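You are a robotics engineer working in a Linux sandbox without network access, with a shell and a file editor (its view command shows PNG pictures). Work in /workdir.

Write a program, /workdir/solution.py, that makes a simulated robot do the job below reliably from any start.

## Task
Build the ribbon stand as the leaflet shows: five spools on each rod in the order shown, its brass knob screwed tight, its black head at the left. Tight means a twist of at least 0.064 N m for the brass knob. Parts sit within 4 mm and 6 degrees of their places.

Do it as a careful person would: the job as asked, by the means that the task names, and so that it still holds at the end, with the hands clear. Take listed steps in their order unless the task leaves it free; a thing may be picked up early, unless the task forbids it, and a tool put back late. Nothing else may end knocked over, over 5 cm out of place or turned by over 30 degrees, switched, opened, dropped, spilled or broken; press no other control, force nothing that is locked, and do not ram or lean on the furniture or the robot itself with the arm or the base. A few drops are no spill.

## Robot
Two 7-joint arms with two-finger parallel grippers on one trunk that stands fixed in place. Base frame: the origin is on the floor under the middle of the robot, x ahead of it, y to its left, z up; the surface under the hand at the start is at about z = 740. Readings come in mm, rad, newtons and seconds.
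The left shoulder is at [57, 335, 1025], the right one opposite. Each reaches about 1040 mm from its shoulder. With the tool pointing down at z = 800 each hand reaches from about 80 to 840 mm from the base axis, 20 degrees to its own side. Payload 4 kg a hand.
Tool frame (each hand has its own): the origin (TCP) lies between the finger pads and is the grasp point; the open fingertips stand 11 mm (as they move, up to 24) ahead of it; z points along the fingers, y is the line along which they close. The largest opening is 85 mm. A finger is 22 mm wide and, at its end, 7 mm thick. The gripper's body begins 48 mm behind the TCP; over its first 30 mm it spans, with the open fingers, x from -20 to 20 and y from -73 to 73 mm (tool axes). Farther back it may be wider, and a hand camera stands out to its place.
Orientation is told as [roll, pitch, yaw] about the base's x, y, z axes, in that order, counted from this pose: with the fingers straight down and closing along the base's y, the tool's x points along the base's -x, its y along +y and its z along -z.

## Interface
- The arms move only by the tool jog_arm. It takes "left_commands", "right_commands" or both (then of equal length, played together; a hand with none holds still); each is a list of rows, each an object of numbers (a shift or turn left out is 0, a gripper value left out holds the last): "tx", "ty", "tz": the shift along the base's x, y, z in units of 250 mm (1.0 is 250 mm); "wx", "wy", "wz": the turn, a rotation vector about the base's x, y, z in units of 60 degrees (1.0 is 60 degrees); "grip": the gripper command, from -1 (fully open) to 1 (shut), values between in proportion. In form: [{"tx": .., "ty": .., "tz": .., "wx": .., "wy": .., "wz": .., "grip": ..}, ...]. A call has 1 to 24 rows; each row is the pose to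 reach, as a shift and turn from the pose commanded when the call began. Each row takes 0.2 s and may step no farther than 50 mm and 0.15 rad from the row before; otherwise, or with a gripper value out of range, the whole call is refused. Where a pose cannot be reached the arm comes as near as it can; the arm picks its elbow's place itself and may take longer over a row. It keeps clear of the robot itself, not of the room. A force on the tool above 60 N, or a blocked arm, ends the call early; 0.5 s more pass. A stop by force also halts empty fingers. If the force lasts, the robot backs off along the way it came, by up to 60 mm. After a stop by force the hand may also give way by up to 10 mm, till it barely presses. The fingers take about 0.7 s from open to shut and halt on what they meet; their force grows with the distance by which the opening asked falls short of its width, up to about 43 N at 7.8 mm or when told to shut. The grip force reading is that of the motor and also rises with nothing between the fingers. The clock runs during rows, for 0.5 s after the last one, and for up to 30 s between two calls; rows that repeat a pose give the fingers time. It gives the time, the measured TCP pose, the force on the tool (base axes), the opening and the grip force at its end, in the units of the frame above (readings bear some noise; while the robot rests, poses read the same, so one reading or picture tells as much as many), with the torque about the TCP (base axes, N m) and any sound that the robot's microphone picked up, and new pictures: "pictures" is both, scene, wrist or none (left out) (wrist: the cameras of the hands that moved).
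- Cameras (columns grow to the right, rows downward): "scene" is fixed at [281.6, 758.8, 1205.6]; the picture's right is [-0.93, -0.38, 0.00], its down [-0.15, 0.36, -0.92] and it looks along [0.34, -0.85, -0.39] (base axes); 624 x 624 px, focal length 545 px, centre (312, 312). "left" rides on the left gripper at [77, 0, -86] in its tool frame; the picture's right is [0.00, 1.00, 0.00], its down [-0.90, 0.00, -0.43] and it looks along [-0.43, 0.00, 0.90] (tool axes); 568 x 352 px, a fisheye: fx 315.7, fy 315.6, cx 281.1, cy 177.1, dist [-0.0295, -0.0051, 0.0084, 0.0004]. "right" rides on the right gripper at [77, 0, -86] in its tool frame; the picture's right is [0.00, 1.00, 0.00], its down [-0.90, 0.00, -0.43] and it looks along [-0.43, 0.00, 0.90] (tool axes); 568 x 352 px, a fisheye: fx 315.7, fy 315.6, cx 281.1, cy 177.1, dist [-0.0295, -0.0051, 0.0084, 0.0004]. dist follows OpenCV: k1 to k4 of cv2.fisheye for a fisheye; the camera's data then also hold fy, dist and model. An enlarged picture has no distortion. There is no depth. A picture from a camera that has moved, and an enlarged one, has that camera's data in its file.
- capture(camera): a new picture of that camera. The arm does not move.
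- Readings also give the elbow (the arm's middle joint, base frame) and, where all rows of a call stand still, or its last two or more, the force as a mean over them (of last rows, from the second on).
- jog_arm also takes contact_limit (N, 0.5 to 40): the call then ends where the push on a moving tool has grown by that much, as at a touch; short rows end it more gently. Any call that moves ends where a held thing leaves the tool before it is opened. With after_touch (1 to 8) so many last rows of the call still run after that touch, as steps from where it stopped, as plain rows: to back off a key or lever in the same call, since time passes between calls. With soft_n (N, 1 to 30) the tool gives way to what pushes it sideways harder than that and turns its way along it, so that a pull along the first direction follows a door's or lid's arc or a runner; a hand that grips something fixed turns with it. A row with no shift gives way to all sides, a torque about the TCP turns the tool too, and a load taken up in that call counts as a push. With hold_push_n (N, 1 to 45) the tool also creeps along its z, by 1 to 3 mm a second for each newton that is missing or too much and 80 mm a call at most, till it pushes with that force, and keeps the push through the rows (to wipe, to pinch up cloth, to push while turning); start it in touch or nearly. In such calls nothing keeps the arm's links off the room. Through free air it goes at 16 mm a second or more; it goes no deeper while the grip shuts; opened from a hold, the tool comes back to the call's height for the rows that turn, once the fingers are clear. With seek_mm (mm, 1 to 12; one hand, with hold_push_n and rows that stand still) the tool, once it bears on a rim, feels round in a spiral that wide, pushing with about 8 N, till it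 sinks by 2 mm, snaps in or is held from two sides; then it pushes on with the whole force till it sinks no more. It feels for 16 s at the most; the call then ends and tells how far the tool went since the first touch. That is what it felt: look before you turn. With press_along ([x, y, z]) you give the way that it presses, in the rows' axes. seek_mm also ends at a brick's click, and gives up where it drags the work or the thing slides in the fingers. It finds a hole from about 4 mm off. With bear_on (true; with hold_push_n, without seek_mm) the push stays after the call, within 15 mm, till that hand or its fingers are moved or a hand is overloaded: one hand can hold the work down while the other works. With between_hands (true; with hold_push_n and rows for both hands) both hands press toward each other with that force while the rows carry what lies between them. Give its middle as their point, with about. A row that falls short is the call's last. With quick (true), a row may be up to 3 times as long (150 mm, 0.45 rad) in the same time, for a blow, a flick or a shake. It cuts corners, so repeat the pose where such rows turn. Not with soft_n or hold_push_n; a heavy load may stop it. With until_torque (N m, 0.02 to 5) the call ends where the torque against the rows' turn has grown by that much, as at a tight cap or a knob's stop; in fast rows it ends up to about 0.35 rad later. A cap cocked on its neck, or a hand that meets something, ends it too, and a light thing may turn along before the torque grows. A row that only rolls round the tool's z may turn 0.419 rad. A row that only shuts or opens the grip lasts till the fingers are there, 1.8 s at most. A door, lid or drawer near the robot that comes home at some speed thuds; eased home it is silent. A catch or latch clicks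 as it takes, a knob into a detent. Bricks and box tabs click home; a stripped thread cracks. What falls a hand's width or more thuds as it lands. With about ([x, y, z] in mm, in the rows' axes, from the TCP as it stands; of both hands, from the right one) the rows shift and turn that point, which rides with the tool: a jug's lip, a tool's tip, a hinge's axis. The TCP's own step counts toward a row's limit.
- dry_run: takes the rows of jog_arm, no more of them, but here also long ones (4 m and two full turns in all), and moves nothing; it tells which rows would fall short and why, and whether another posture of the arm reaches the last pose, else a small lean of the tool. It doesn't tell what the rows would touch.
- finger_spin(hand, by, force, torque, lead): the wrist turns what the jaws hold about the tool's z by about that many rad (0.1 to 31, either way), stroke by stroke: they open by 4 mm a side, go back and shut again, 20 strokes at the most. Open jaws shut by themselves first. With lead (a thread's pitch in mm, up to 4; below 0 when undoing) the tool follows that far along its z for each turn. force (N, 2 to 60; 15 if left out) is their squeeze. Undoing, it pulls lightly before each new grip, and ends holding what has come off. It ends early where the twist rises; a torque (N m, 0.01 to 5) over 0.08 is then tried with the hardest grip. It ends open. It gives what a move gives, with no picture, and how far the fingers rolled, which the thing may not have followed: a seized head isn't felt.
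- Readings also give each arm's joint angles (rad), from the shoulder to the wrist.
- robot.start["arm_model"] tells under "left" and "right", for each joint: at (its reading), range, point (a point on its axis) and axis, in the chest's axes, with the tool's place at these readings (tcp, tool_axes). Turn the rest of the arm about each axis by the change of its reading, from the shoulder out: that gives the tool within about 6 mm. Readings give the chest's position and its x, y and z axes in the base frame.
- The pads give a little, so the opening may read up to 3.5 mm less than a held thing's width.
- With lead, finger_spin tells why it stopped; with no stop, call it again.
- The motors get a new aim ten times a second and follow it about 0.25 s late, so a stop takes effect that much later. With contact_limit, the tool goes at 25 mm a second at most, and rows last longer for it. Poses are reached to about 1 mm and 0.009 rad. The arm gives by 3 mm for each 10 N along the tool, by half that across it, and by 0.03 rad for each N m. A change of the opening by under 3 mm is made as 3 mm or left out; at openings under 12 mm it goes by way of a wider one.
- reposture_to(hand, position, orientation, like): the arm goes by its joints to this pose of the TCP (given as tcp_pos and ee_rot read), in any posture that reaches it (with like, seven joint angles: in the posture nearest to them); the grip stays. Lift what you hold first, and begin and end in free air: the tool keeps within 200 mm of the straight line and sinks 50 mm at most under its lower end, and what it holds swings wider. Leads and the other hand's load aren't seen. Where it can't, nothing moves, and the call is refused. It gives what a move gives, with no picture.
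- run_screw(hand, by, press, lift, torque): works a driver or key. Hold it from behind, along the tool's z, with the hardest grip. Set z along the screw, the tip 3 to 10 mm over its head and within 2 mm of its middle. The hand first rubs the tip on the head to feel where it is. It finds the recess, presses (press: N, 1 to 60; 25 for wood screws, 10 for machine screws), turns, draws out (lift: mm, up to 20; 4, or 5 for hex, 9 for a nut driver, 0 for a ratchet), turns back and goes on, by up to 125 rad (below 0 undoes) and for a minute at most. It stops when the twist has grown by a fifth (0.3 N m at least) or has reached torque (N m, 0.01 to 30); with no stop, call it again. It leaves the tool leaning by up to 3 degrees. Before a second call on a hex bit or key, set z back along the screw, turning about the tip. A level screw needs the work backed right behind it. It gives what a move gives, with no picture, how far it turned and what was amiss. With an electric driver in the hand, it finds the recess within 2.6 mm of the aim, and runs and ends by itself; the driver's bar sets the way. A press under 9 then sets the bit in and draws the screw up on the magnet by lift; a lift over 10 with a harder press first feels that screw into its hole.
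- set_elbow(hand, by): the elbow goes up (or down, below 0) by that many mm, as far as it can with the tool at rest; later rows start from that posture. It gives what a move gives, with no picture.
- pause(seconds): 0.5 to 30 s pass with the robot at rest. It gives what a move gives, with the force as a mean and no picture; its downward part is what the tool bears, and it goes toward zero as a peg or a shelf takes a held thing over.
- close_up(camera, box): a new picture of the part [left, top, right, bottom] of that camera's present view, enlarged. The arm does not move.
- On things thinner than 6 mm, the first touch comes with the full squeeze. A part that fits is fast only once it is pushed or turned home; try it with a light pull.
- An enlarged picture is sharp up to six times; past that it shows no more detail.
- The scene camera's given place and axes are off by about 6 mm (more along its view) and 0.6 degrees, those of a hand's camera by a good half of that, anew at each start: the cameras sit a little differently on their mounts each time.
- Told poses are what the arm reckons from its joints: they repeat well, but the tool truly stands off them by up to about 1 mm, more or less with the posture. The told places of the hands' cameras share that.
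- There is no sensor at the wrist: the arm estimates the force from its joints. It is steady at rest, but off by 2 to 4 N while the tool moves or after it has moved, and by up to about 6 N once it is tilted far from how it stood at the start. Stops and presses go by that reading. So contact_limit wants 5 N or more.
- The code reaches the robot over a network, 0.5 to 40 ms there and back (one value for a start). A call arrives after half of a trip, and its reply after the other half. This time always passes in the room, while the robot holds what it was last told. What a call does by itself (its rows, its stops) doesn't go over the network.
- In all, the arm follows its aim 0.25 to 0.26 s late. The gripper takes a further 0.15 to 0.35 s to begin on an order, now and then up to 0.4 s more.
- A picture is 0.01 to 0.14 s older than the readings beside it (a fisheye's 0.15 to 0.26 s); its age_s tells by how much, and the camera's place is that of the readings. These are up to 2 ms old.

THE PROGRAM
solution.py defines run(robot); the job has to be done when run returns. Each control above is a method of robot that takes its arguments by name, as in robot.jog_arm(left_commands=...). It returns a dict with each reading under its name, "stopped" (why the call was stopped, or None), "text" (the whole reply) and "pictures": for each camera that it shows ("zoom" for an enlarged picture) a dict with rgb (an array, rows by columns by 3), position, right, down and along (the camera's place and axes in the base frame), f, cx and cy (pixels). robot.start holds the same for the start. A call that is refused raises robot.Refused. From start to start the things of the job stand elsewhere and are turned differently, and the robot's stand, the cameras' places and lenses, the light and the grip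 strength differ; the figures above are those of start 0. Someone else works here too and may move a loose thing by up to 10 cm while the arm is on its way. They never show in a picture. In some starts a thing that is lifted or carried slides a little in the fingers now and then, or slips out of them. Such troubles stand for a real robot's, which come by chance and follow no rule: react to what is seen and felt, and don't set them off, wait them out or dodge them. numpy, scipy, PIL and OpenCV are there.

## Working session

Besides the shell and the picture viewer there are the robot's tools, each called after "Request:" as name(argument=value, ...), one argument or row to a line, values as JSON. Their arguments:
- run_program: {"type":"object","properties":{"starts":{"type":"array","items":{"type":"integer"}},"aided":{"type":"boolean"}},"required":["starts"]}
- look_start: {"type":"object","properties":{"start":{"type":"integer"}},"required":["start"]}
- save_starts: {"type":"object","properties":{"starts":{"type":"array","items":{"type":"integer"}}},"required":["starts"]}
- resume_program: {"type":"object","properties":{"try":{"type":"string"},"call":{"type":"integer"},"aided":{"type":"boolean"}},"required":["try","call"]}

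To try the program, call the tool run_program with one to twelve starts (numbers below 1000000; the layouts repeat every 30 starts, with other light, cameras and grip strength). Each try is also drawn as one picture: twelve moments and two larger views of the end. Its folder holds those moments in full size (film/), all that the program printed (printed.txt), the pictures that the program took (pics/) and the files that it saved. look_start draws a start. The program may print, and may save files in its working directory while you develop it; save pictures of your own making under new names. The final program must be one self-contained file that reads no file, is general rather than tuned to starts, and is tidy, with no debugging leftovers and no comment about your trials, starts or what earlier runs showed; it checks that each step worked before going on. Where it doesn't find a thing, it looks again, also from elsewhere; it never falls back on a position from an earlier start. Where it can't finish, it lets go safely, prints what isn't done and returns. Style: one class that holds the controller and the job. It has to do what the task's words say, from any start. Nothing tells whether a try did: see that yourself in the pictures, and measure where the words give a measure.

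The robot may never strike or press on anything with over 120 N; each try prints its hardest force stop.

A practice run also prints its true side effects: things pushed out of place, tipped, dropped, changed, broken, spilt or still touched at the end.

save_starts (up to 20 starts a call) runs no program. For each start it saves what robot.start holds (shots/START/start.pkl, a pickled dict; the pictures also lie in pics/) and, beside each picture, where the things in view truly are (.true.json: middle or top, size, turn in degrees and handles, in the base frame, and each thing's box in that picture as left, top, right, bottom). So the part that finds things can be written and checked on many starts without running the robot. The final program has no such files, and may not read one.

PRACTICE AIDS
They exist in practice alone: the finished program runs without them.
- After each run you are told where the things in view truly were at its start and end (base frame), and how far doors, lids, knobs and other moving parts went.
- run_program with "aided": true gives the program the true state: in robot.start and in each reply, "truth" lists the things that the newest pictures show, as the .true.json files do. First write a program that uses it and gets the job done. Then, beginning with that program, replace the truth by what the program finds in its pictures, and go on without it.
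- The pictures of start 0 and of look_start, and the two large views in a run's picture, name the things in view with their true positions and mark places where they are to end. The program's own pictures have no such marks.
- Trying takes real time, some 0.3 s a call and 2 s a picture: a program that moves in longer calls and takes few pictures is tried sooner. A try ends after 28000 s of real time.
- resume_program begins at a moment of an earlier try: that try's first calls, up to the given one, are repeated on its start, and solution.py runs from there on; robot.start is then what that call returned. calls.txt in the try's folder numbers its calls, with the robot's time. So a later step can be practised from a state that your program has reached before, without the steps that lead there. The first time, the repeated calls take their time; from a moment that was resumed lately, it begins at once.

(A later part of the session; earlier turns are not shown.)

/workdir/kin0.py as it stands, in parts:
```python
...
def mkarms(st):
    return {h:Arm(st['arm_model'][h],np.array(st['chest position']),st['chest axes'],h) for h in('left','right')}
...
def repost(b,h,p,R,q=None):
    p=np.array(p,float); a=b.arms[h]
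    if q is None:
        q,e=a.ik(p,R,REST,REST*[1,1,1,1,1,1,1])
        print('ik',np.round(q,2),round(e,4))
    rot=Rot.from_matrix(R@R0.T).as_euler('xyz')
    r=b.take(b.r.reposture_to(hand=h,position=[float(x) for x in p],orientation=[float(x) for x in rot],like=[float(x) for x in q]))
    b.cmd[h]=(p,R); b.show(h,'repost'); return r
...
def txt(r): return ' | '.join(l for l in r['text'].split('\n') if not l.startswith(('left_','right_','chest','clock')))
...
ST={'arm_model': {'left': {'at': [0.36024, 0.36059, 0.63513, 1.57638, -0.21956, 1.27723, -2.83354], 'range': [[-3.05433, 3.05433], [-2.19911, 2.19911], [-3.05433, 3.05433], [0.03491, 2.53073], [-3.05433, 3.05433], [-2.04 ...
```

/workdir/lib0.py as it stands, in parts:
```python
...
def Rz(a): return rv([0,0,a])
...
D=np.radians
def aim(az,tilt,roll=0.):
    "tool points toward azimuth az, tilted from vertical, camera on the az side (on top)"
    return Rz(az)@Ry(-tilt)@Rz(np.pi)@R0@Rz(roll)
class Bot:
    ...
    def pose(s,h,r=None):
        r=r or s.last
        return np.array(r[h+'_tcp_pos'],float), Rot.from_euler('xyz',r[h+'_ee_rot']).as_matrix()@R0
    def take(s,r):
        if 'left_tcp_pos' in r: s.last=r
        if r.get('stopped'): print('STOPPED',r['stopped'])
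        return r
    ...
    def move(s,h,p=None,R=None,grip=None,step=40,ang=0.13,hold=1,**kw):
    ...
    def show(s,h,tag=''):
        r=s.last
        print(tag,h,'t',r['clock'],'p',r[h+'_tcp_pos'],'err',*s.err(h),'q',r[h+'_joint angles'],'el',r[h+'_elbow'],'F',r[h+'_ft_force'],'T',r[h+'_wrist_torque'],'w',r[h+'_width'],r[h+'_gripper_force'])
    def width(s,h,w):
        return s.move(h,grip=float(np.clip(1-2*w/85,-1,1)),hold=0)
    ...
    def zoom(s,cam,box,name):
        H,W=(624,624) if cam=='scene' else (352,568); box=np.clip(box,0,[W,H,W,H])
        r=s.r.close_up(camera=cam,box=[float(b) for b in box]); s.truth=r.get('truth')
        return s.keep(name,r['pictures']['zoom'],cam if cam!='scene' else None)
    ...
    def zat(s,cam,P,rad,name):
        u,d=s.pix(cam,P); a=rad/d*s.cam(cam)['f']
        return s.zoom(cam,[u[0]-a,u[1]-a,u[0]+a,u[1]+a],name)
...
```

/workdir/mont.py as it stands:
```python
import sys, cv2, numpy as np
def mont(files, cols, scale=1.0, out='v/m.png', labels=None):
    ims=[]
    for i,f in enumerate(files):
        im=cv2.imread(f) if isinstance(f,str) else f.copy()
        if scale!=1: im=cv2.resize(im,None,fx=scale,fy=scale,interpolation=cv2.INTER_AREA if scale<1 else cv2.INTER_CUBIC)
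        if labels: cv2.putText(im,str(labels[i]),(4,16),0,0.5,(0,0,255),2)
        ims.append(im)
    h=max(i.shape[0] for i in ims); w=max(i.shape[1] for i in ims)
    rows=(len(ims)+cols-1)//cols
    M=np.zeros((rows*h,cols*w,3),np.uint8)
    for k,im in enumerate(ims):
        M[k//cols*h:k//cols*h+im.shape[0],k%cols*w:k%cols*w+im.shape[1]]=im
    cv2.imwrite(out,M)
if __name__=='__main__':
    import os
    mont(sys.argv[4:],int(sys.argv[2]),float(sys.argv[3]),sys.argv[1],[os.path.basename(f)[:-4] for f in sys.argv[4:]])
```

View /workdir/v/m.png

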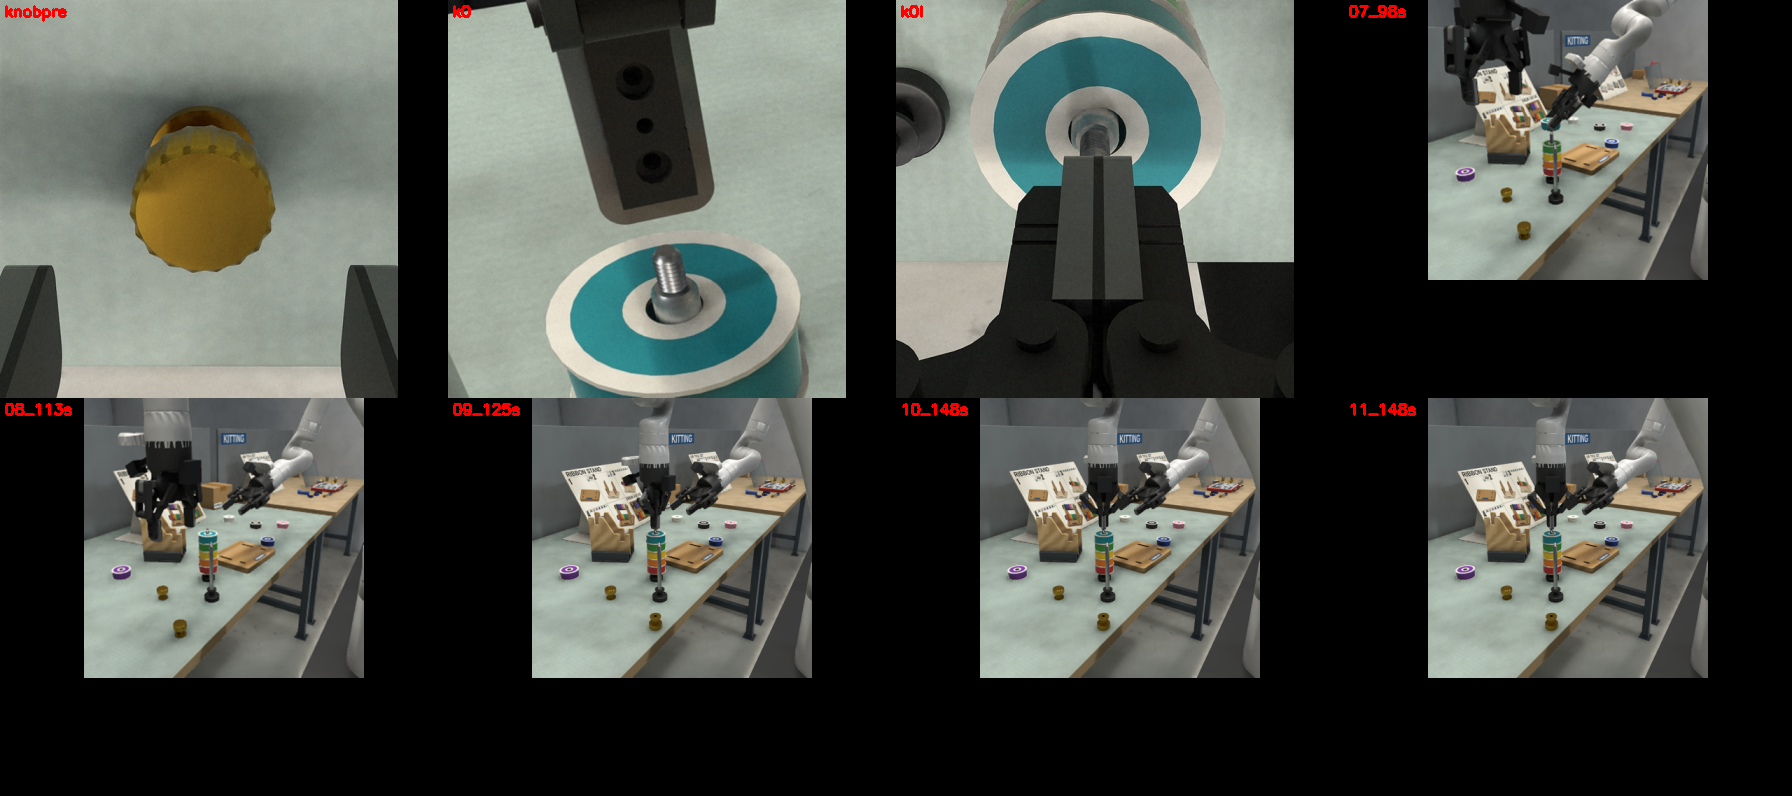

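```bash
cd /workdir
cat > e6.py <<'E'
def run(robot):
    b=Bot(robot); b.arms=mkarms(ST); t0=time.time()
    L,Rr='left','right'
    rod=np.array([500,209,740.])
    repost(b,Rr,[500,60,920],aim(D(70),D(65)))
    R=aim(D(0),0); g=np.array([411,441,740+32.])
    repost(b,L,g+[0,0,200],R)
    b.move(L,g+[0,0,50],grip=1-2*45/85,hold=0)
    b.move(L,g,step=25); b.show(L); b.width(L,0); b.show(L,'grip')
    b.move(L,g+[0,0,190],hold=0); b.show(L)
    b.move(L,rod+[0,0,32+152+20],hold=0); b.move(L,rod+[0,0,32+152+3],hold=2); b.show(L,'over')
    if b.last['left_width']<10: return
    b.zat(Rr,rod+[0,0,160],35,'k0'); b.zoom(L,[200,152,360,312],'k0l')
    r=b.move(L,rod+[0,0,32+142],step=2,contact_limit=5); b.show(L,'down'); print(txt(r))
    b.zat(Rr,rod+[0,0,160],35,'k1'); print([(t['name'],t['centre'],t['yaw'],t['tilt']) for t in b.truth if 'knob' in t['name'] or 'rod' in t['name']])
    r=b.take(robot.finger_spin(hand=L,by=6.28,lead=1.0,torque=0.08)); b.show(L,'spin'); print(txt(r))
    b.zat(Rr,rod+[0,0,160],35,'k2'); print([(t['name'],t['centre'],t['yaw'],t['tilt']) for t in b.truth if 'knob' in t['name'] or 'rod' in t['name']])
    print('real',time.time()-t0)
E
cat lib0.py kin0.py e6.py > solution.py
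```

```text
(no output)
```

Request:
run_program(
  starts=[7],
  aided=true,
)

```text
start 7: the program ran to its end; ended at 50 s after 14 calls; force stops 0; side effects: none; picture: runs/010_start7/film.png
truly, at the start (base frame, mm): stand base middle [487.0, 22.0, 749.0], turned -93.0 degrees; side panel middle [702.0, 174.0, 815.0], turned -63.0 degrees; side panel middle [730.0, 121.0, 815.0], turned -63.0 degrees; spool rod middle [500.0, 209.0, 816.0], turned 153.0 degrees; red ribbon spool middle [730.0, -230.0, 751.0], turned 111.0 degrees; orange ribbon spool middle [710.0, -120.0, 751.0], turned 127.0 degrees; yellow ribbon spool middle [494.0, -285.0, 751.0], turned -98.0 degrees; green ribbon spool middle [571.0, -149.0, 751.0], turned 148.0 degrees; teal ribbon spool middle [403.0, -270.0, 751.0], turned 64.0 degrees; spool rod middle [433.0, 291.0, 816.0], turned 112.0 degrees; black ribbon spool middle [598.0, -303.0, 751.0], turned -67.0 degrees; blue ribbon spool middle [468.0, -136.0, 751.0], turned -16.0 degrees; purple ribbon spool middle [725.0, 325.0, 751.0], turned -148.0 degrees; pink ribbon spool middle [498.0, -370.0, 751.0], turned -146.0 degrees; white ribbon spool middle [749.0, -327.0, 751.0], turned 168.0 degrees; brass knob middle [411.0, 441.0, 754.0], turned -58.0 degrees
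truly, at the end (base frame, mm): stand base middle [487.0, 22.0, 749.0], turned -93.0 degrees; side panel middle [702.0, 174.0, 815.0], turned -63.0 degrees; side panel middle [730.0, 121.0, 815.0], turned -63.0 degrees; spool rod middle [501.0, 211.0, 816.0], turned -175.0 degrees; red ribbon spool middle [730.0, -230.0, 751.0], turned 111.0 degrees; orange ribbon spool middle [710.0, -120.0, 751.0], turned 127.0 degrees; yellow ribbon spool middle [494.0, -285.0, 751.0], turned -98.0 degrees; green ribbon spool middle [571.0, -149.0, 751.0], turned 148.0 degrees; teal ribbon spool middle [403.0, -270.0, 751.0], turned 64.0 degrees; spool rod middle [433.0, 291.0, 816.0], turned 112.0 degrees; black ribbon spool middle [598.0, -303.0, 751.0], turned -67.0 degrees; blue ribbon spool middle [468.0, -136.0, 751.0], turned -16.0 degrees; purple ribbon spool middle [725.0, 325.0, 751.0], turned -148.0 degrees; pink ribbon spool middle [498.0, -370.0, 751.0], turned -146.0 degrees; white ribbon spool middle [749.0, -327.0, 751.0], turned 168.0 degrees; brass knob middle [501.0, 211.0, 903.0], turned -58.0 degrees
 -0.02  1.06  0.33] 0.0004
repost left t 16.3 p [411.2, 441.0, 971.5] err [ 0.2  0.  -0.5] [0.    0.    0.004] q [-0.227, 0.223, 0.101, 1.859, -0.024, 1.059, 0.333] el [150.0, 356.0, 1434.9] F [-1.0, 0.0, 0.3] T [-0.07, -0.08, -0.03] w 85.2 0.2
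 left t 19.2 p [410.9, 441.3, 772.0] err [-0.1  0.3  0. ] [0.    0.    0.004] q [-0.269, 0.611, 0.058, 2.117, -0.084, 0.415, 0.389] el [292.0, 399.0, 1369.1] F [-0.2, 0.0, -0.3] T [-0.1, 0.13, 0.1] w 45.2 0.0
grip left t 20.8 p [410.9, 441.2, 772.2] err [-0.1  0.2  0.2] [0.    0.    0.004] q [-0.269, 0.611, 0.058, 2.117, -0.084, 0.417, 0.389] el [291.0, 399.1, 1369.2] F [-0.5, -0.2, 0.0] T [-0.14, 0.16, 0.1] w 27.2 25.1
 left t 22.3 p [410.3, 440.9, 962.2] err [-0.7 -0.1  0.2] [0.    0.    0.004] q [-0.232, 0.234, 0.096, 1.88, -0.026, 1.028, 0.335] el [154.1, 358.1, 1434.0] F [-2.0, -0.4, 0.4] T [-0.02, -0.13, 0.08] w 27.2 24.8
over left t 25.5 p [499.7, 208.6, 927.3] err [-0.3 -0.4  0.3] [0.    0.    0.004] q [0.248, 0.464, -0.028, 1.656, 0.016, 1.021, -0.284] el [243.8, 289.1, 1400.9] F [0.5, -1.0, -0.7] T [-0.02, 0.2, 0.04] w 27.2 24.3
STOPPED stopped in row 5 (left hand): the force on the tool changed by as much as was asked; the commanded pose now lies on the row's line, as far along as the tool got
SHORT left joints allow a turn about the tool's z of: [4.363, -3.84] | stopped in row 5 (left hand): the force on the tool changed by as much as was asked; the commanded pose now lies on the row's line, as far along as the tool got
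down left t 27.1 p [500.6, 208.8, 921.0] err [0. 0. 0.] [0. 0. 0.] q [0.246, 0.473, -0.028, 1.665, 0.016, 1.004, -0.283] el [247.0, 288.2, 1398.9] F [-0.1, -0.7, 2.2] T [-0.06, 0.06, 0.14] w 27.2 24.3
left joints allow a turn about the tool's z of: [4.363, -3.84] | stopped in row 5 (left hand): the force on the tool changed by as much as was asked; the commanded pose now lies on the row's line, as far along as the tool got
[('spool rod', [501.0, 209.0, 816.0], 153.0, 0), ('spool rod', [433.0, 291.0, 816.0], 112.0, 0), ('brass knob', [501.0, 208.0, 903.0], -58.0, 0)]
spin left t 49.8 p [501.1, 210.0, 921.1] err [0.5 1.2 0.1] [-3.000e-03 -0.000e+00 -3.141e+00] q [-0.293, 0.651, -0.902, 1.641, 0.555, 1.127, 2.381] el [298.0, 409.8, 1362.8] F [0.3, 0.4, 0.5] T [-0.15, 0.03, 0.12] w 41.2 0.2
fingers rolled: 6.283 | strokes: 3
[('spool rod', [501.0, 211.0, 816.0], -175.0, 0), ('spool rod', [433.0, 291.0, 816.0], 112.0, 0), ('brass knob', [501.0, 211.0, 903.0], -58.0, 0)]
real 48.41915798187256
```

```bash
cd /workdir; d=runs/010_start7; cat $d/calls.txt | tr '\n' ';' | cut -c1-2500;  python3 mont.py v/m.png 4 0.85 $d/k0.png $d/k0l.png $d/k1.png $d/k2.png
```

```text
1 6.5 s reposture_to;2 16.3 s reposture_to;3 18.1 s jog_arm;4 19.2 s jog_arm;5 20.8 s jog_arm;6 22.3 s jog_arm;7 24.4 s jog_arm;8 25.5 s jog_arm;9 25.5 s close_up;10 25.5 s close_up;11 27.1 s jog_arm;12 27.1 s close_up;13 49.8 s finger_spin;14 49.8 s close_up;
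```

View /workdir/v/m.png

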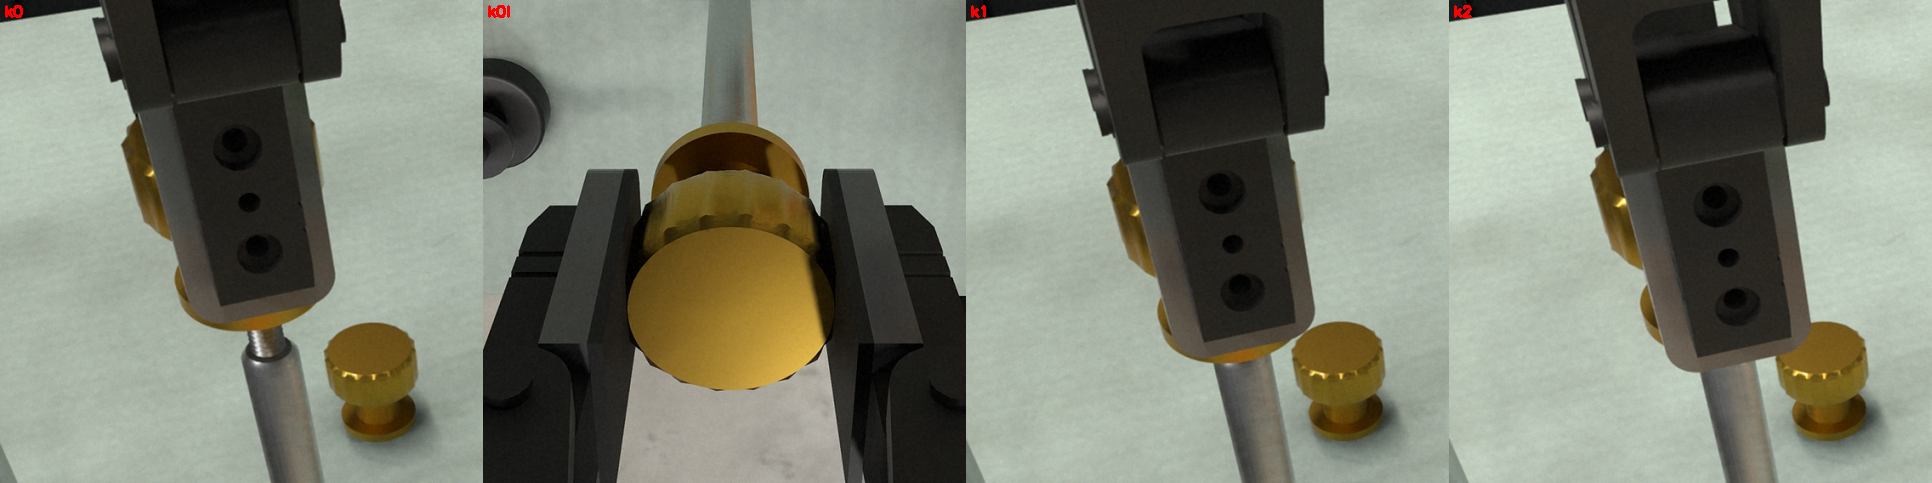

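```bash
cd /workdir; cat >> kin0.py <<'E'
def roll(b,h,a,step=0.41,**kw):
    n=int(np.ceil(abs(a)/step)); p,R=b.cmd[h]; z=R[:,2]
    rows=[dict(zip(('wx','wy','wz'),(float(x) for x in z*a*k/n/(np.pi/3)))) for k in range(1,n+1)]
    r=b.take(b.r.jog_arm(**{h+'_commands':rows},**kw))
    b.cmd[h]=(b.pose(h)[0],b.pose(h)[1] if r['stopped'] else R@Rz(a)); return r
def trk(b,names=('knob','rod')):
    r=b.r.capture(camera='right')
    print('   T',[(t['name'][:7],t['centre'],t['yaw'],t['tilt']) for t in r['truth'] if any(n in t['name'] for n in names) and abs(t['centre'][1]-209)<40])
E
cat > e7.py <<'E'
def run(robot):
    b=Bot(robot) if 'left_tcp_pos' in robot.start else None
    b.arms=mkarms(ST); t0=time.time()
    L,Rr='left','right'
    r=roll(b,L,-2.4); b.show(L,'back(held)'); trk(b)
    for k in range(8):
        r=roll(b,L,5.3,hold_push_n=12,until_torque=0.1); b.show(L,'fw'); print(txt(r)); trk(b)
        if r['stopped']: break
        b.width(L,38)
        roll(b,L,-5.3); b.width(L,0); b.show(L,'regrip')
        print('real',time.time()-t0)
    b.zat(Rr,[500,209,890],35,'k2')
E
cat lib0.py kin0.py e7.py > solution.py
```

```text
(no output)
```

Request:
resume_program(
  try="010_start7",
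  call=11,
  aided=true,
)

```text
start 7: the program ran to its end; ended at 47 s after 11 calls; force stops 0; side effects: rack knob is still touched; picture: runs/011_start7/film.png
truly, at the start (base frame, mm): stand base middle [487.0, 22.0, 749.0], turned -93.0 degrees; side panel middle [702.0, 174.0, 815.0], turned -63.0 degrees; side panel middle [730.0, 121.0, 815.0], turned -63.0 degrees; spool rod middle [500.0, 209.0, 816.0], turned 153.0 degrees; red ribbon spool middle [730.0, -230.0, 751.0], turned 111.0 degrees; orange ribbon spool middle [710.0, -120.0, 751.0], turned 127.0 degrees; yellow ribbon spool middle [494.0, -285.0, 751.0], turned -98.0 degrees; green ribbon spool middle [571.0, -149.0, 751.0], turned 148.0 degrees; teal ribbon spool middle [403.0, -270.0, 751.0], turned 64.0 degrees; spool rod middle [433.0, 291.0, 816.0], turned 112.0 degrees; black ribbon spool middle [598.0, -303.0, 751.0], turned -67.0 degrees; blue ribbon spool middle [468.0, -136.0, 751.0], turned -16.0 degrees; purple ribbon spool middle [725.0, 325.0, 751.0], turned -148.0 degrees; pink ribbon spool middle [498.0, -370.0, 751.0], turned -146.0 degrees; white ribbon spool middle [749.0, -327.0, 751.0], turned 168.0 degrees; brass knob middle [411.0, 441.0, 754.0], turned -58.0 degrees
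truly, at the end (base frame, mm): stand base middle [487.0, 22.0, 749.0], turned -93.0 degrees; side panel middle [702.0, 174.0, 815.0], turned -63.0 degrees; side panel middle [730.0, 121.0, 815.0], turned -63.0 degrees; spool rod middle [500.0, 208.0, 816.0], turned -71.0 degrees; red ribbon spool middle [730.0, -230.0, 751.0], turned 111.0 degrees; orange ribbon spool middle [710.0, -120.0, 751.0], turned 127.0 degrees; yellow ribbon spool middle [494.0, -285.0, 751.0], turned -98.0 degrees; green ribbon spool middle [571.0, -149.0, 751.0], turned 148.0 degrees; teal ribbon spool middle [403.0, -270.0, 751.0], turned 64.0 degrees; spool rod middle [433.0, 291.0, 816.0], turned 112.0 degrees; black ribbon spool middle [598.0, -303.0, 751.0], turned -67.0 degrees; blue ribbon spool middle [468.0, -136.0, 751.0], turned -16.0 degrees; purple ribbon spool middle [725.0, 325.0, 751.0], turned -148.0 degrees; pink ribbon spool middle [498.0, -370.0, 751.0], turned -146.0 degrees; white ribbon spool middle [749.0, -327.0, 751.0], turned 168.0 degrees; brass knob middle [501.0, 208.0, 902.0], turned 129.0 degrees
back(held) left t 29.3 p [499.8, 208.6, 921.4] err [0. 0. 0.] [-0.004 -0.002 -0.004] q [1.056, 1.052, 1.676, 1.698, -1.047, 1.6, -1.723] el [251.8, 15.0, 1228.1] F [0.6, -0.1, 0.7] T [0.06, 0.17, 0.1] w 27.2 25.3
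   T [('spool r', [500.0, 207.0, 816.0], -72.0, 0), ('brass k', [500.0, 208.0, 903.0], 80.0, 0)]
fw left t 37.8 p [501.4, 208.2, 919.7] err [0. 0. 0.] [-0.    -0.003  0.003] q [0.414, 0.476, 0.215, 1.674, -0.117, 1.0, 2.735] el [239.9, 257.0, 1398.0] F [-1.7, -1.4, 12.2] T [0.0, 0.1, -0.05] w 27.2 24.6
left joints allow a turn about the tool's z of: [1.396, -6.283]
   T [('spool r', [501.0, 208.0, 816.0], -75.0, 0), ('brass k', [502.0, 208.0, 902.0], 137.0, 0)]
regrip left t 45.6 p [500.1, 208.7, 913.5] err [0.1 0.1 0. ] [-0.001  0.005 -0.006] q [1.052, 1.037, 1.63, 1.703, -1.031, 1.559, -1.737] el [250.8, 18.0, 1234.0] F [0.7, 0.3, 2.7] T [-0.18, 0.18, -0.06] w 27.5 24.9
real 29.252284288406372
STOPPED stopped in row 1 (left hand): the torque grew by the amount asked; the commanded pose is now the measured one
fw left t 46.6 p [500.2, 208.8, 913.5] err [0. 0. 0.] [0. 0. 0.] q [1.052, 1.011, 1.599, 1.703, -1.009, 1.527, -1.614] el [248.0, 22.8, 1242.8] F [-1.0, 0.5, 0.8] T [-0.09, -0.09, 0.06] w 27.5 24.7
left joints allow a turn about the tool's z of: [6.283, -1.571] | stopped in row 1 (left hand): the torque grew by the amount asked; the commanded pose is now the measured one
   T [('spool r', [500.0, 208.0, 816.0], -71.0, 0), ('brass k', [501.0, 208.0, 902.0], 129.0, 0)]
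```

```bash
cd /workdir; python3 - <<'E'
s=open('kin0.py').read()
s=s.replace("def roll(b,h,a,step=0.41,**kw):","def roll(b,h,a,step=0.41,hold=0,dp=(0,0,0),**kw):").replace("    r=b.take(b.r.jog_arm(**{h+'_commands':rows},**kw))\n    b.cmd[h]=(b.pose","    for k,d in enumerate(rows): d.update(zip(('tx','ty','tz'),(float(x)/250*min(1,(k+1)/2) for x in dp)))\n    rows+=rows[-1:]*hold\n    r=b.take(b.r.jog_arm(**{h+'_commands':rows},**kw))\n    b.cmd[h]=(b.pose")
open('kin0.py','w').write(s)
E
cat > e7.py <<'E'
def run(robot):
    b=Bot(robot)
    b.arms=mkarms(ST); t0=time.time()
    L,Rr='left','right'
    b.width(L,38); b.show(L)
    r=roll(b,L,-1.8); b.width(L,0); b.show(L,'back')
    for k in range(9):
        r=roll(b,L,4.4,hold_push_n=15,hold=4); b.show(L,'fw'); trk(b)
        z=b.pose(L)[0][2]
        if k in(1,7,8):
            b.take(robot.pause(seconds=2)); b.show(L,'pause')
        b.width(L,38); b.show(L,'open')
        roll(b,L,-4.4,dp=(0,0,z+1-b.pose(L)[0][2])); b.width(L,0); b.show(L,'regrip')
        print('real',time.time()-t0)
    b.zat(Rr,[500,209,890],35,'k2')
E
cat lib0.py kin0.py e7.py > solution.py
```

```text
(no output)
```

Request:
resume_program(
  try="010_start7",
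  call=11,
  aided=true,
)

```text
start 7: the program ran to its end; ended at 174 s after 53 calls; force stops 0; side effects: rack rod is still touched; rack knob is still touched; picture: runs/012_start7/film.png
truly, at the start (base frame, mm): stand base middle [487.0, 22.0, 749.0], turned -93.0 degrees; side panel middle [702.0, 174.0, 815.0], turned -63.0 degrees; side panel middle [730.0, 121.0, 815.0], turned -63.0 degrees; spool rod middle [500.0, 209.0, 816.0], turned 153.0 degrees; red ribbon spool middle [730.0, -230.0, 751.0], turned 111.0 degrees; orange ribbon spool middle [710.0, -120.0, 751.0], turned 127.0 degrees; yellow ribbon spool middle [494.0, -285.0, 751.0], turned -98.0 degrees; green ribbon spool middle [571.0, -149.0, 751.0], turned 148.0 degrees; teal ribbon spool middle [403.0, -270.0, 751.0], turned 64.0 degrees; spool rod middle [433.0, 291.0, 816.0], turned 112.0 degrees; black ribbon spool middle [598.0, -303.0, 751.0], turned -67.0 degrees; blue ribbon spool middle [468.0, -136.0, 751.0], turned -16.0 degrees; purple ribbon spool middle [725.0, 325.0, 751.0], turned -148.0 degrees; pink ribbon spool middle [498.0, -370.0, 751.0], turned -146.0 degrees; white ribbon spool middle [749.0, -327.0, 751.0], turned 168.0 degrees; brass knob middle [411.0, 441.0, 754.0], turned -58.0 degrees
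truly, at the end (base frame, mm): stand base middle [487.0, 22.0, 749.0], turned -93.0 degrees; side panel middle [702.0, 174.0, 815.0], turned -63.0 degrees; side panel middle [730.0, 121.0, 815.0], turned -63.0 degrees; spool rod middle [502.0, 209.0, 816.0], turned -172.0 degrees; red ribbon spool middle [730.0, -230.0, 751.0], turned 111.0 degrees; orange ribbon spool middle [710.0, -120.0, 751.0], turned 127.0 degrees; yellow ribbon spool middle [494.0, -285.0, 751.0], turned -98.0 degrees; green ribbon spool middle [571.0, -149.0, 751.0], turned 148.0 degrees; teal ribbon spool middle [403.0, -270.0, 751.0], turned 64.0 degrees; spool rod middle [433.0, 291.0, 816.0], turned 112.0 degrees; black ribbon spool middle [598.0, -303.0, 751.0], turned -67.0 degrees; blue ribbon spool middle [468.0, -136.0, 751.0], turned -16.0 degrees; purple ribbon spool middle [725.0, 325.0, 751.0], turned -148.0 degrees; pink ribbon spool middle [498.0, -370.0, 751.0], turned -146.0 degrees; white ribbon spool middle [749.0, -327.0, 751.0], turned 168.0 degrees; brass knob middle [502.0, 209.0, 900.0], turned -18.0 degrees
0, 208.0, 816.0], -172.0, 0), ('brass k', [501.0, 208.0, 899.0], 90.0, 0)]
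open left t 133.1 p [502.1, 209.2, 865.1] err [0.  0.2 0.5] [-0.003 -0.004  0.001] q [0.574, 0.579, 0.464, 1.754, -0.326, 0.88, 2.63] el [258.9, 209.0, 1375.2] F [-1.3, 0.1, 2.0] T [-0.11, -0.11, -0.13] w 38.5 0.1
regrip left t 138.6 p [501.7, 208.4, 865.4] err [-0.2 -0.4  0. ] [ 0.001 -0.004 -0.008] q [1.045, 1.157, 1.632, 1.768, -1.154, 1.543, -1.066] el [265.0, 1.0, 1188.3] F [-1.1, 0.3, 16.8] T [-0.15, -0.04, 0.02] w 34.8 15.6
real 144.47910284996033
fw left t 146.5 p [501.7, 208.9, 864.5] err [0. 0. 0.] [-0.003 -0.004 -0.   ] q [0.593, 0.585, 0.496, 1.756, -0.351, 0.883, 2.655] el [258.0, 204.1, 1374.1] F [-1.7, 0.0, 14.7] T [0.1, 0.07, 0.09] w 34.8 15.4
   T [('spool r', [502.0, 208.0, 816.0], -172.0, 1), ('brass k', [501.0, 208.0, 899.0], 90.0, 1)]
pause left t 149.0 p [501.7, 208.8, 864.5] err [ 0.  -0.1  0. ] [-0.005 -0.005 -0.   ] q [0.593, 0.585, 0.496, 1.756, -0.353, 0.883, 2.655] el [258.0, 204.1, 1374.1] F [-1.7, 0.0, 14.9] T [0.07, 0.08, 0.1] w 34.8 16.0
open left t 150.9 p [501.9, 209.2, 865.0] err [0.2 0.3 0.5] [-0.003 -0.002 -0.   ] q [0.59, 0.585, 0.494, 1.752, -0.349, 0.888, 2.651] el [259.1, 204.0, 1374.0] F [-1.1, -0.4, 1.6] T [-0.08, -0.15, 0.06] w 38.5 0.1
regrip left t 156.6 p [502.0, 208.8, 865.3] err [0.3 0.3 0. ] [ 0.003 -0.003 -0.002] q [1.044, 1.1, 1.564, 1.768, -1.108, 1.471, -1.1] el [260.0, 8.9, 1210.0] F [0.2, -0.1, 15.8] T [-0.02, 0.22, -0.05] w 34.8 15.9
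real 172.23213839530945
fw left t 164.5 p [501.8, 208.7, 864.5] err [0. 0. 0.] [-0.003 -0.008 -0.   ] q [0.52, 0.567, 0.38, 1.756, -0.269, 0.862, 2.578] el [260.9, 221.2, 1378.0] F [-0.8, 1.9, 14.1] T [-0.18, 0.05, -0.04] w 34.8 16.5
   T [('spool r', [502.0, 208.0, 816.0], -174.0, 1), ('brass k', [501.0, 208.0, 899.0], 90.0, 1)]
pause left t 167.0 p [501.7, 208.6, 864.5] err [-0.1 -0.1  0. ] [-0.003 -0.008 -0.   ] q [0.52, 0.567, 0.38, 1.756, -0.269, 0.862, 2.578] el [260.9, 221.2, 1378.0] F [-0.8, 1.8, 14.4] T [-0.22, 0.06, -0.05] w 34.8 15.4
open left t 168.5 p [501.4, 208.8, 864.9] err [-0.4  0.1  0.4] [-0.001 -0.005  0.001] q [0.52, 0.567, 0.379, 1.752, -0.265, 0.867, 2.574] el [260.9, 221.9, 1378.0] F [-0.9, 0.7, 1.2] T [-0.07, -0.05, 0.01] w 38.5 0.0
regrip left t 173.9 p [501.9, 208.5, 865.2] err [ 0.  -0.2  0. ] [ 0.001 -0.005 -0.002] q [1.037, 1.028, 1.477, 1.77, -1.051, 1.384, -1.143] el [255.1, 23.1, 1237.0] F [-1.1, -1.4, 13.6] T [0.05, 0.03, 0.01] w 34.8 15.5
real 196.45738124847412
```

```bash
cd /workdir; cat runs/012_start7/printed.txt | sed -e 's/err \[[^]]*\] \[[^]]*\]//' -e 's/el \[[^]]*\]//' -e "s/('spool r', //; s/('brass k', //" | grep -v real | cut -c1-200
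```

```text
 left t 28.0 p [500.3, 208.8, 921.0]  q [0.246, 0.475, -0.028, 1.665, 0.016, 1.004, -0.283]  F [-0.2, -0.9, 1.7] T [-0.04, 0.06, 0.14] w 38.0 0.0
back left t 31.1 p [500.1, 209.4, 921.4]  q [1.04, 0.862, 1.429, 1.693, -0.867, 1.386, -1.272]  F [1.5, -0.2, 0.0] T [-0.14, 0.21, 0.05] w 27.5 24.8
fw left t 39.0 p [502.4, 208.8, 919.1]  q [0.368, 0.476, 0.154, 1.67, -0.086, 0.997, 2.412]  F [-2.1, 1.2, 16.2] T [-0.02, 0.02, -0.07] w 27.5 24.3
   T [[502.0, 209.0, 816.0], 152.0, 0), [502.0, 208.0, 902.0], 49.0, 0)]
open left t 40.5 p [502.4, 209.2, 919.2]  q [0.368, 0.475, 0.152, 1.67, -0.084, 0.998, 2.41]  F [-0.9, 0.7, -0.1] T [-0.08, -0.06, -0.01] w 38.5 0.1
regrip left t 46.0 p [500.6, 208.8, 911.4]  q [1.038, 0.895, 1.445, 1.705, -0.906, 1.395, -1.241]  F [0.7, 0.1, 1.2] T [-0.11, 0.14, 0.02] w 27.2 24.2
fw left t 53.9 p [502.3, 208.7, 909.6]  q [0.384, 0.489, 0.175, 1.686, -0.099, 0.969, 2.426]  F [-0.3, 0.9, 15.4] T [-0.09, 0.1, 0.04] w 27.2 24.5
   T [[502.0, 208.0, 816.0], 150.0, 0), [502.0, 208.0, 901.0], 156.0, 0)]
pause left t 56.4 p [502.3, 208.6, 909.6]  q [0.384, 0.489, 0.175, 1.686, -0.099, 0.969, 2.426]  F [-0.4, 0.8, 15.5] T [-0.1, 0.09, 0.04] w 27.2 24.6
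open left t 57.9 p [502.0, 208.5, 909.7]  q [0.384, 0.487, 0.173, 1.688, -0.098, 0.969, 2.424]  F [-0.2, -0.3, 0.1] T [-0.05, 0.11, -0.04] w 38.0 0.0
regrip left t 63.3 p [500.6, 208.8, 901.4]  q [1.052, 1.031, 1.592, 1.721, -1.031, 1.511, -1.14]  F [-0.5, -0.5, 1.4] T [-0.1, -0.03, 0.0] w 27.2 25.0
fw left t 71.2 p [502.2, 208.3, 898.7]  q [0.508, 0.513, 0.36, 1.71, -0.218, 0.948, 2.534]  F [-1.4, 0.0, 14.9] T [-0.01, -0.01, 0.12] w 27.2 24.4
   T [[502.0, 208.0, 816.0], 149.0, 0), [502.0, 208.0, 901.0], -94.0, 0)]
open left t 72.7 p [502.0, 208.0, 898.9]  q [0.508, 0.511, 0.356, 1.712, -0.216, 0.948, 2.532]  F [-0.8, -0.1, -0.1] T [-0.06, -0.08, 0.05] w 37.5 0.0
regrip left t 78.4 p [499.9, 208.5, 890.0]  q [1.051, 0.998, 1.52, 1.744, -1.011, 1.431, -1.159]  F [0.4, -0.8, 0.4] T [0.04, 0.14, 0.11] w 28.5 21.7
fw left t 86.3 p [502.2, 208.2, 881.1]  q [0.443, 0.534, 0.264, 1.728, -0.175, 0.897, 2.496]  F [-2.0, 0.0, 15.4] T [-0.05, 0.09, 0.07] w 25.2 20.6
   T [[502.0, 208.0, 816.0], 147.0, 0), [503.0, 208.0, 900.0], 9.0, 0)]
open left t 87.8 p [502.0, 208.4, 881.3]  q [0.442, 0.532, 0.262, 1.728, -0.171, 0.897, 2.492]  F [-0.2, -0.1, -0.1] T [-0.03, 0.16, 0.01] w 38.5 0.1
regrip left t 93.4 p [499.7, 208.9, 873.1]  q [1.031, 0.956, 1.414, 1.763, -0.979, 1.332, -1.194]  F [-0.3, 0.3, 1.0] T [-0.15, -0.01, 0.1] w 32.0 16.3
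fw left t 101.3 p [502.2, 208.1, 871.9]  q [0.368, 0.543, 0.152, 1.737, -0.103, 0.864, 2.428]  F [-2.1, 0.7, 15.5] T [-0.15, -0.06, 0.04] w 32.0 16.8
   T [[502.0, 208.0, 816.0], 144.0, 0), [502.0, 208.0, 899.0], 117.0, 0)]
open left t 103.1 p [502.1, 208.2, 872.1]  q [0.367, 0.543, 0.148, 1.737, -0.101, 0.866, 2.426]  F [-1.2, 0.6, 0.3] T [-0.22, -0.05, 0.03] w 38.0 0.1
regrip left t 108.4 p [500.3, 208.5, 865.7]  q [1.045, 1.155, 1.63, 1.768, -1.15, 1.546, -1.073]  F [0.0, 0.5, 5.2] T [-0.13, 0.26, 0.06] w 34.8 16.0
fw left t 116.3 p [501.0, 208.6, 864.6]  q [0.595, 0.585, 0.496, 1.754, -0.347, 0.887, 2.639]  F [-0.8, 1.2, 15.8] T [0.0, 0.25, -0.03] w 34.8 15.3
   T [[501.0, 208.0, 816.0], -170.0, 0), [501.0, 208.0, 899.0], 92.0, 0)]
open left t 117.9 p [501.1, 209.4, 865.1]  q [0.593, 0.586, 0.494, 1.752, -0.344, 0.892, 2.634]  F [-0.4, -0.9, 1.8] T [0.01, -0.01, -0.11] w 38.5 0.1
regrip left t 123.4 p [501.1, 208.6, 865.5]  q [1.04, 1.141, 1.613, 1.768, -1.143, 1.529, -1.075]  F [-1.2, -0.9, 14.3] T [0.16, 0.26, 0.08] w 34.8 15.6
fw left t 131.3 p [502.1, 209.0, 864.6]  q [0.574, 0.581, 0.466, 1.756, -0.332, 0.878, 2.635]  F [-1.6, 1.3, 15.7] T [-0.06, 0.09, 0.04] w 34.8 16.1
   T [[502.0, 208.0, 816.0], -172.0, 0), [501.0, 208.0, 899.0], 90.0, 0)]
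open left t 133.1 p [502.1, 209.2, 865.1]  q [0.574, 0.579, 0.464, 1.754, -0.326, 0.88, 2.63]  F [-1.3, 0.1, 2.0] T [-0.11, -0.11, -0.13] w 38.5 0.1
regrip left t 138.6 p [501.7, 208.4, 865.4]  q [1.045, 1.157, 1.632, 1.768, -1.154, 1.543, -1.066]  F [-1.1, 0.3, 16.8] T [-0.15, -0.04, 0.02] w 34.8 15.6
fw left t 146.5 p [501.7, 208.9, 864.5]  q [0.593, 0.585, 0.496, 1.756, -0.351, 0.883, 2.655]  F [-1.7, 0.0, 14.7] T [0.1, 0.07, 0.09] w 34.8 15.4
   T [[502.0, 208.0, 816.0], -172.0, 1), [501.0, 208.0, 899.0], 90.0, 1)]
pause left t 149.0 p [501.7, 208.8, 864.5]  q [0.593, 0.585, 0.496, 1.756, -0.353, 0.883, 2.655]  F [-1.7, 0.0, 14.9] T [0.07, 0.08, 0.1] w 34.8 16.0
open left t 150.9 p [501.9, 209.2, 865.0]  q [0.59, 0.585, 0.494, 1.752, -0.349, 0.888, 2.651]  F [-1.1, -0.4, 1.6] T [-0.08, -0.15, 0.06] w 38.5 0.1
regrip left t 156.6 p [502.0, 208.8, 865.3]  q [1.044, 1.1, 1.564, 1.768, -1.108, 1.471, -1.1]  F [0.2, -0.1, 15.8] T [-0.02, 0.22, -0.05] w 34.8 15.9
fw left t 164.5 p [501.8, 208.7, 864.5]  q [0.52, 0.567, 0.38, 1.756, -0.269, 0.862, 2.578]  F [-0.8, 1.9, 14.1] T [-0.18, 0.05, -0.04] w 34.8 16.5
   T [[502.0, 208.0, 816.0], -174.0, 1), [501.0, 208.0, 899.0], 90.0, 1)]
pause left t 167.0 p [501.7, 208.6, 864.5]  q [0.52, 0.567, 0.38, 1.756, -0.269, 0.862, 2.578]  F [-0.8, 1.8, 14.4] T [-0.22, 0.06, -0.05] w 34.8 15.4
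open left t 168.5 p [501.4, 208.8, 864.9]  q [0.52, 0.567, 0.379, 1.752, -0.265, 0.867, 2.574]  F [-0.9, 0.7, 1.2] T [-0.07, -0.05, 0.01] w 38.5 0.0
regrip left t 173.9 p [501.9, 208.5, 865.2]  q [1.037, 1.028, 1.477, 1.77, -1.051, 1.384, -1.143]  F [-1.1, -1.4, 13.6] T [0.05, 0.03, 0.01] w 34.8 15.5
```

```bash
cd /workdir
cat > e7.py <<'E'
def rows(b,h,seq,**kw):
    "seq of (dz, roll, grip)"
    z=b.cmd[h][1][:,2]; out=[]
    for dz,a,g in seq:
        d=dict(zip(('wx','wy','wz'),(float(x) for x in z*a/(np.pi/3)))); d['tz']=dz/250
        if g is not None: d['grip']=g
        out.append(d)
    r=b.take(b.r.jog_arm(**{h+'_commands':out},**kw))
    b.cmd[h]=(b.cmd[h][0]+[0,0,seq[-1][0]],b.cmd[h][1]@Rz(seq[-1][1])); return r
def run(robot):
    b=Bot(robot)
    b.arms=mkarms(ST); t0=time.time()
    L,Rr='left','right'
    OP=1-2*38/85
    b.cmd[L]=(b.cmd[L][0],aim(0,0))
    rows(b,L,[(0,0,OP)]+[(0,-2.4*k/11,None) for k in range(1,12)]+[(0,-2.4,1)]); b.show(L,'back')
    A=5.3
    for k in range(10):
        n=[22,22,14,14][k%4]; d=5 if k<8 else 8
        rows(b,L,[(-d,0,None)]+[(-d-A*i/n/6.283,A*i/n,None) for i in range(1,n+1)]); b.show(L,'fw%d'%n)
        if k in(0,3,5,7,8,9): trk(b)
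        adv=A/6.283 if k<8 else 0
        n=[21,21,14,14][k%4]
        rows(b,L,[(d+A/6.283-adv,0,None),(d+A/6.283-adv,0,OP)]+[(d+A/6.283-adv,-A*i/n,None) for i in range(1,n+1)]+[(d+A/6.283-adv,-A,1)]); b.show(L,'bk')
    print('real',time.time()-t0)
    b.zat(Rr,[500,209,890],35,'k2')
E
cat lib0.py kin0.py e7.py > solution.py
```

```text
(no output)
```

Request:
resume_program(
  try="010_start7",
  call=11,
  aided=true,
)

```text
start 7: the program ran to its end; ended at 152 s after 29 calls; force stops 0; side effects: rack knob is still touched; picture: runs/013_start7/film.png
truly, at the start (base frame, mm): stand base middle [487.0, 22.0, 749.0], turned -93.0 degrees; side panel middle [702.0, 174.0, 815.0], turned -63.0 degrees; side panel middle [730.0, 121.0, 815.0], turned -63.0 degrees; spool rod middle [500.0, 209.0, 816.0], turned 153.0 degrees; red ribbon spool middle [730.0, -230.0, 751.0], turned 111.0 degrees; orange ribbon spool middle [710.0, -120.0, 751.0], turned 127.0 degrees; yellow ribbon spool middle [494.0, -285.0, 751.0], turned -98.0 degrees; green ribbon spool middle [571.0, -149.0, 751.0], turned 148.0 degrees; teal ribbon spool middle [403.0, -270.0, 751.0], turned 64.0 degrees; spool rod middle [433.0, 291.0, 816.0], turned 112.0 degrees; black ribbon spool middle [598.0, -303.0, 751.0], turned -67.0 degrees; blue ribbon spool middle [468.0, -136.0, 751.0], turned -16.0 degrees; purple ribbon spool middle [725.0, 325.0, 751.0], turned -148.0 degrees; pink ribbon spool middle [498.0, -370.0, 751.0], turned -146.0 degrees; white ribbon spool middle [749.0, -327.0, 751.0], turned 168.0 degrees; brass knob middle [411.0, 441.0, 754.0], turned -58.0 degrees
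truly, at the end (base frame, mm): stand base middle [487.0, 22.0, 749.0], turned -93.0 degrees; side panel middle [702.0, 174.0, 815.0], turned -63.0 degrees; side panel middle [730.0, 121.0, 815.0], turned -63.0 degrees; spool rod middle [498.0, 209.0, 816.0], turned 8.0 degrees; red ribbon spool middle [730.0, -230.0, 751.0], turned 111.0 degrees; orange ribbon spool middle [710.0, -120.0, 751.0], turned 127.0 degrees; yellow ribbon spool middle [494.0, -285.0, 751.0], turned -98.0 degrees; green ribbon spool middle [571.0, -149.0, 751.0], turned 148.0 degrees; teal ribbon spool middle [403.0, -270.0, 751.0], turned 64.0 degrees; spool rod middle [433.0, 291.0, 816.0], turned 112.0 degrees; black ribbon spool middle [598.0, -303.0, 751.0], turned -67.0 degrees; blue ribbon spool middle [468.0, -136.0, 751.0], turned -16.0 degrees; purple ribbon spool middle [725.0, 325.0, 751.0], turned -148.0 degrees; pink ribbon spool middle [498.0, -370.0, 751.0], turned -146.0 degrees; white ribbon spool middle [749.0, -327.0, 751.0], turned 168.0 degrees; brass knob middle [499.0, 210.0, 897.0], turned 157.0 degrees
   -0.007  0.004] q [-0.227, 0.607, -0.775, 1.658, 0.475, 1.068, 2.204] el [289.0, 390.1, 1372.9] F [0.0, 0.4, 10.1] T [-0.16, 0.31, 0.01] w 27.5 24.7
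   T [('spool r', [501.0, 208.0, 816.0], 142.0, 0), ('brass k', [501.0, 208.0, 898.0], -78.0, 0)]
bk left t 104.6 p [500.1, 209.0, 916.2] err [-0.2  0.2  0.2] [ 0.004 -0.001 -0.003] q [0.878, 0.62, 0.962, 1.696, -0.552, 1.124, -2.15] el [225.0, 144.1, 1363.9] F [0.9, -0.6, 0.4] T [0.06, 0.2, 0.01] w 27.5 24.3
fw14 left t 109.6 p [500.4, 207.9, 914.8] err [ 0.1 -0.9  4.6] [ 0.001 -0.005  0.   ] q [-0.449, 0.974, -1.442, 1.651, 0.983, 1.417, 1.784] el [364.8, 489.0, 1266.8] F [0.1, 0.2, 10.5] T [-0.18, 0.22, -0.06] w 27.2 24.8
bk left t 116.1 p [500.0, 209.3, 915.9] err [-0.3  0.5  0.7] [ 0.006 -0.001  0.004] q [1.047, 0.887, 1.449, 1.703, -0.892, 1.388, -1.852] el [235.1, 50.1, 1286.1] F [0.2, 0.5, 1.3] T [-0.18, 0.14, 0.04] w 27.5 24.0
fw14 left t 120.9 p [499.8, 208.3, 914.7] err [-0.5 -0.5  5.3] [ 0.002 -0.004  0.002] q [-0.452, 1.019, -1.501, 1.651, 1.028, 1.47, 1.745] el [375.0, 495.0, 1250.2] F [-0.8, 2.3, 8.5] T [-0.3, 0.11, 0.07] w 27.5 25.4
   T [('spool r', [499.0, 208.0, 816.0], -119.0, 0), ('brass k', [499.0, 208.0, 897.0], 36.0, 0)]
bk left t 127.3 p [500.1, 209.1, 914.8] err [-0.2  0.3  0.4] [ 0.  0. -0.] q [1.037, 0.86, 1.408, 1.705, -0.871, 1.361, -1.869] el [234.0, 56.9, 1294.1] F [0.4, -1.3, 0.6] T [0.14, 0.23, 0.08] w 27.2 24.8
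fw22 left t 132.6 p [501.7, 207.9, 912.1] err [ 1.4 -0.9  6.6] [-0.002 -0.005  0.006] q [-0.197, 0.6, -0.724, 1.66, 0.445, 1.049, 2.229] el [287.9, 383.0, 1373.9] F [0.9, -0.3, 11.9] T [-0.12, 0.36, 0.08] w 27.2 25.1
   T [('spool r', [500.0, 207.0, 816.0], -54.0, 0), ('brass k', [500.0, 207.0, 897.0], 95.0, 0)]
bk left t 139.6 p [500.1, 209.5, 914.3] err [-0.2  0.7 -0.1] [-0.004 -0.002  0.002] q [0.82, 0.586, 0.862, 1.702, -0.497, 1.086, -2.203] el [227.1, 162.0, 1372.9] F [-1.1, -0.2, 0.7] T [0.01, 0.05, -0.16] w 27.5 24.7
fw22 left t 144.9 p [501.8, 208.4, 912.2] err [ 1.5 -0.4  6.7] [-0.004 -0.006  0.004] q [-0.216, 0.607, -0.752, 1.662, 0.464, 1.052, 2.217] el [290.1, 388.0, 1373.0] F [0.9, 1.4, 13.9] T [-0.21, 0.43, 0.16] w 27.5 24.7
   T [('spool r', [501.0, 208.0, 816.0], 6.0, 0), ('brass k', [501.0, 208.0, 897.0], 155.0, 0)]
bk left t 152.1 p [499.6, 209.1, 914.3] err [-0.7  0.3 -0.1] [-0.001 -0.001  0.005] q [0.846, 0.6, 0.906, 1.702, -0.524, 1.1, -2.183] el [226.0, 154.0, 1369.0] F [0.5, -1.9, -0.1] T [0.19, 0.11, 0.04] w 27.5 24.7
real 150.13644456863403
```

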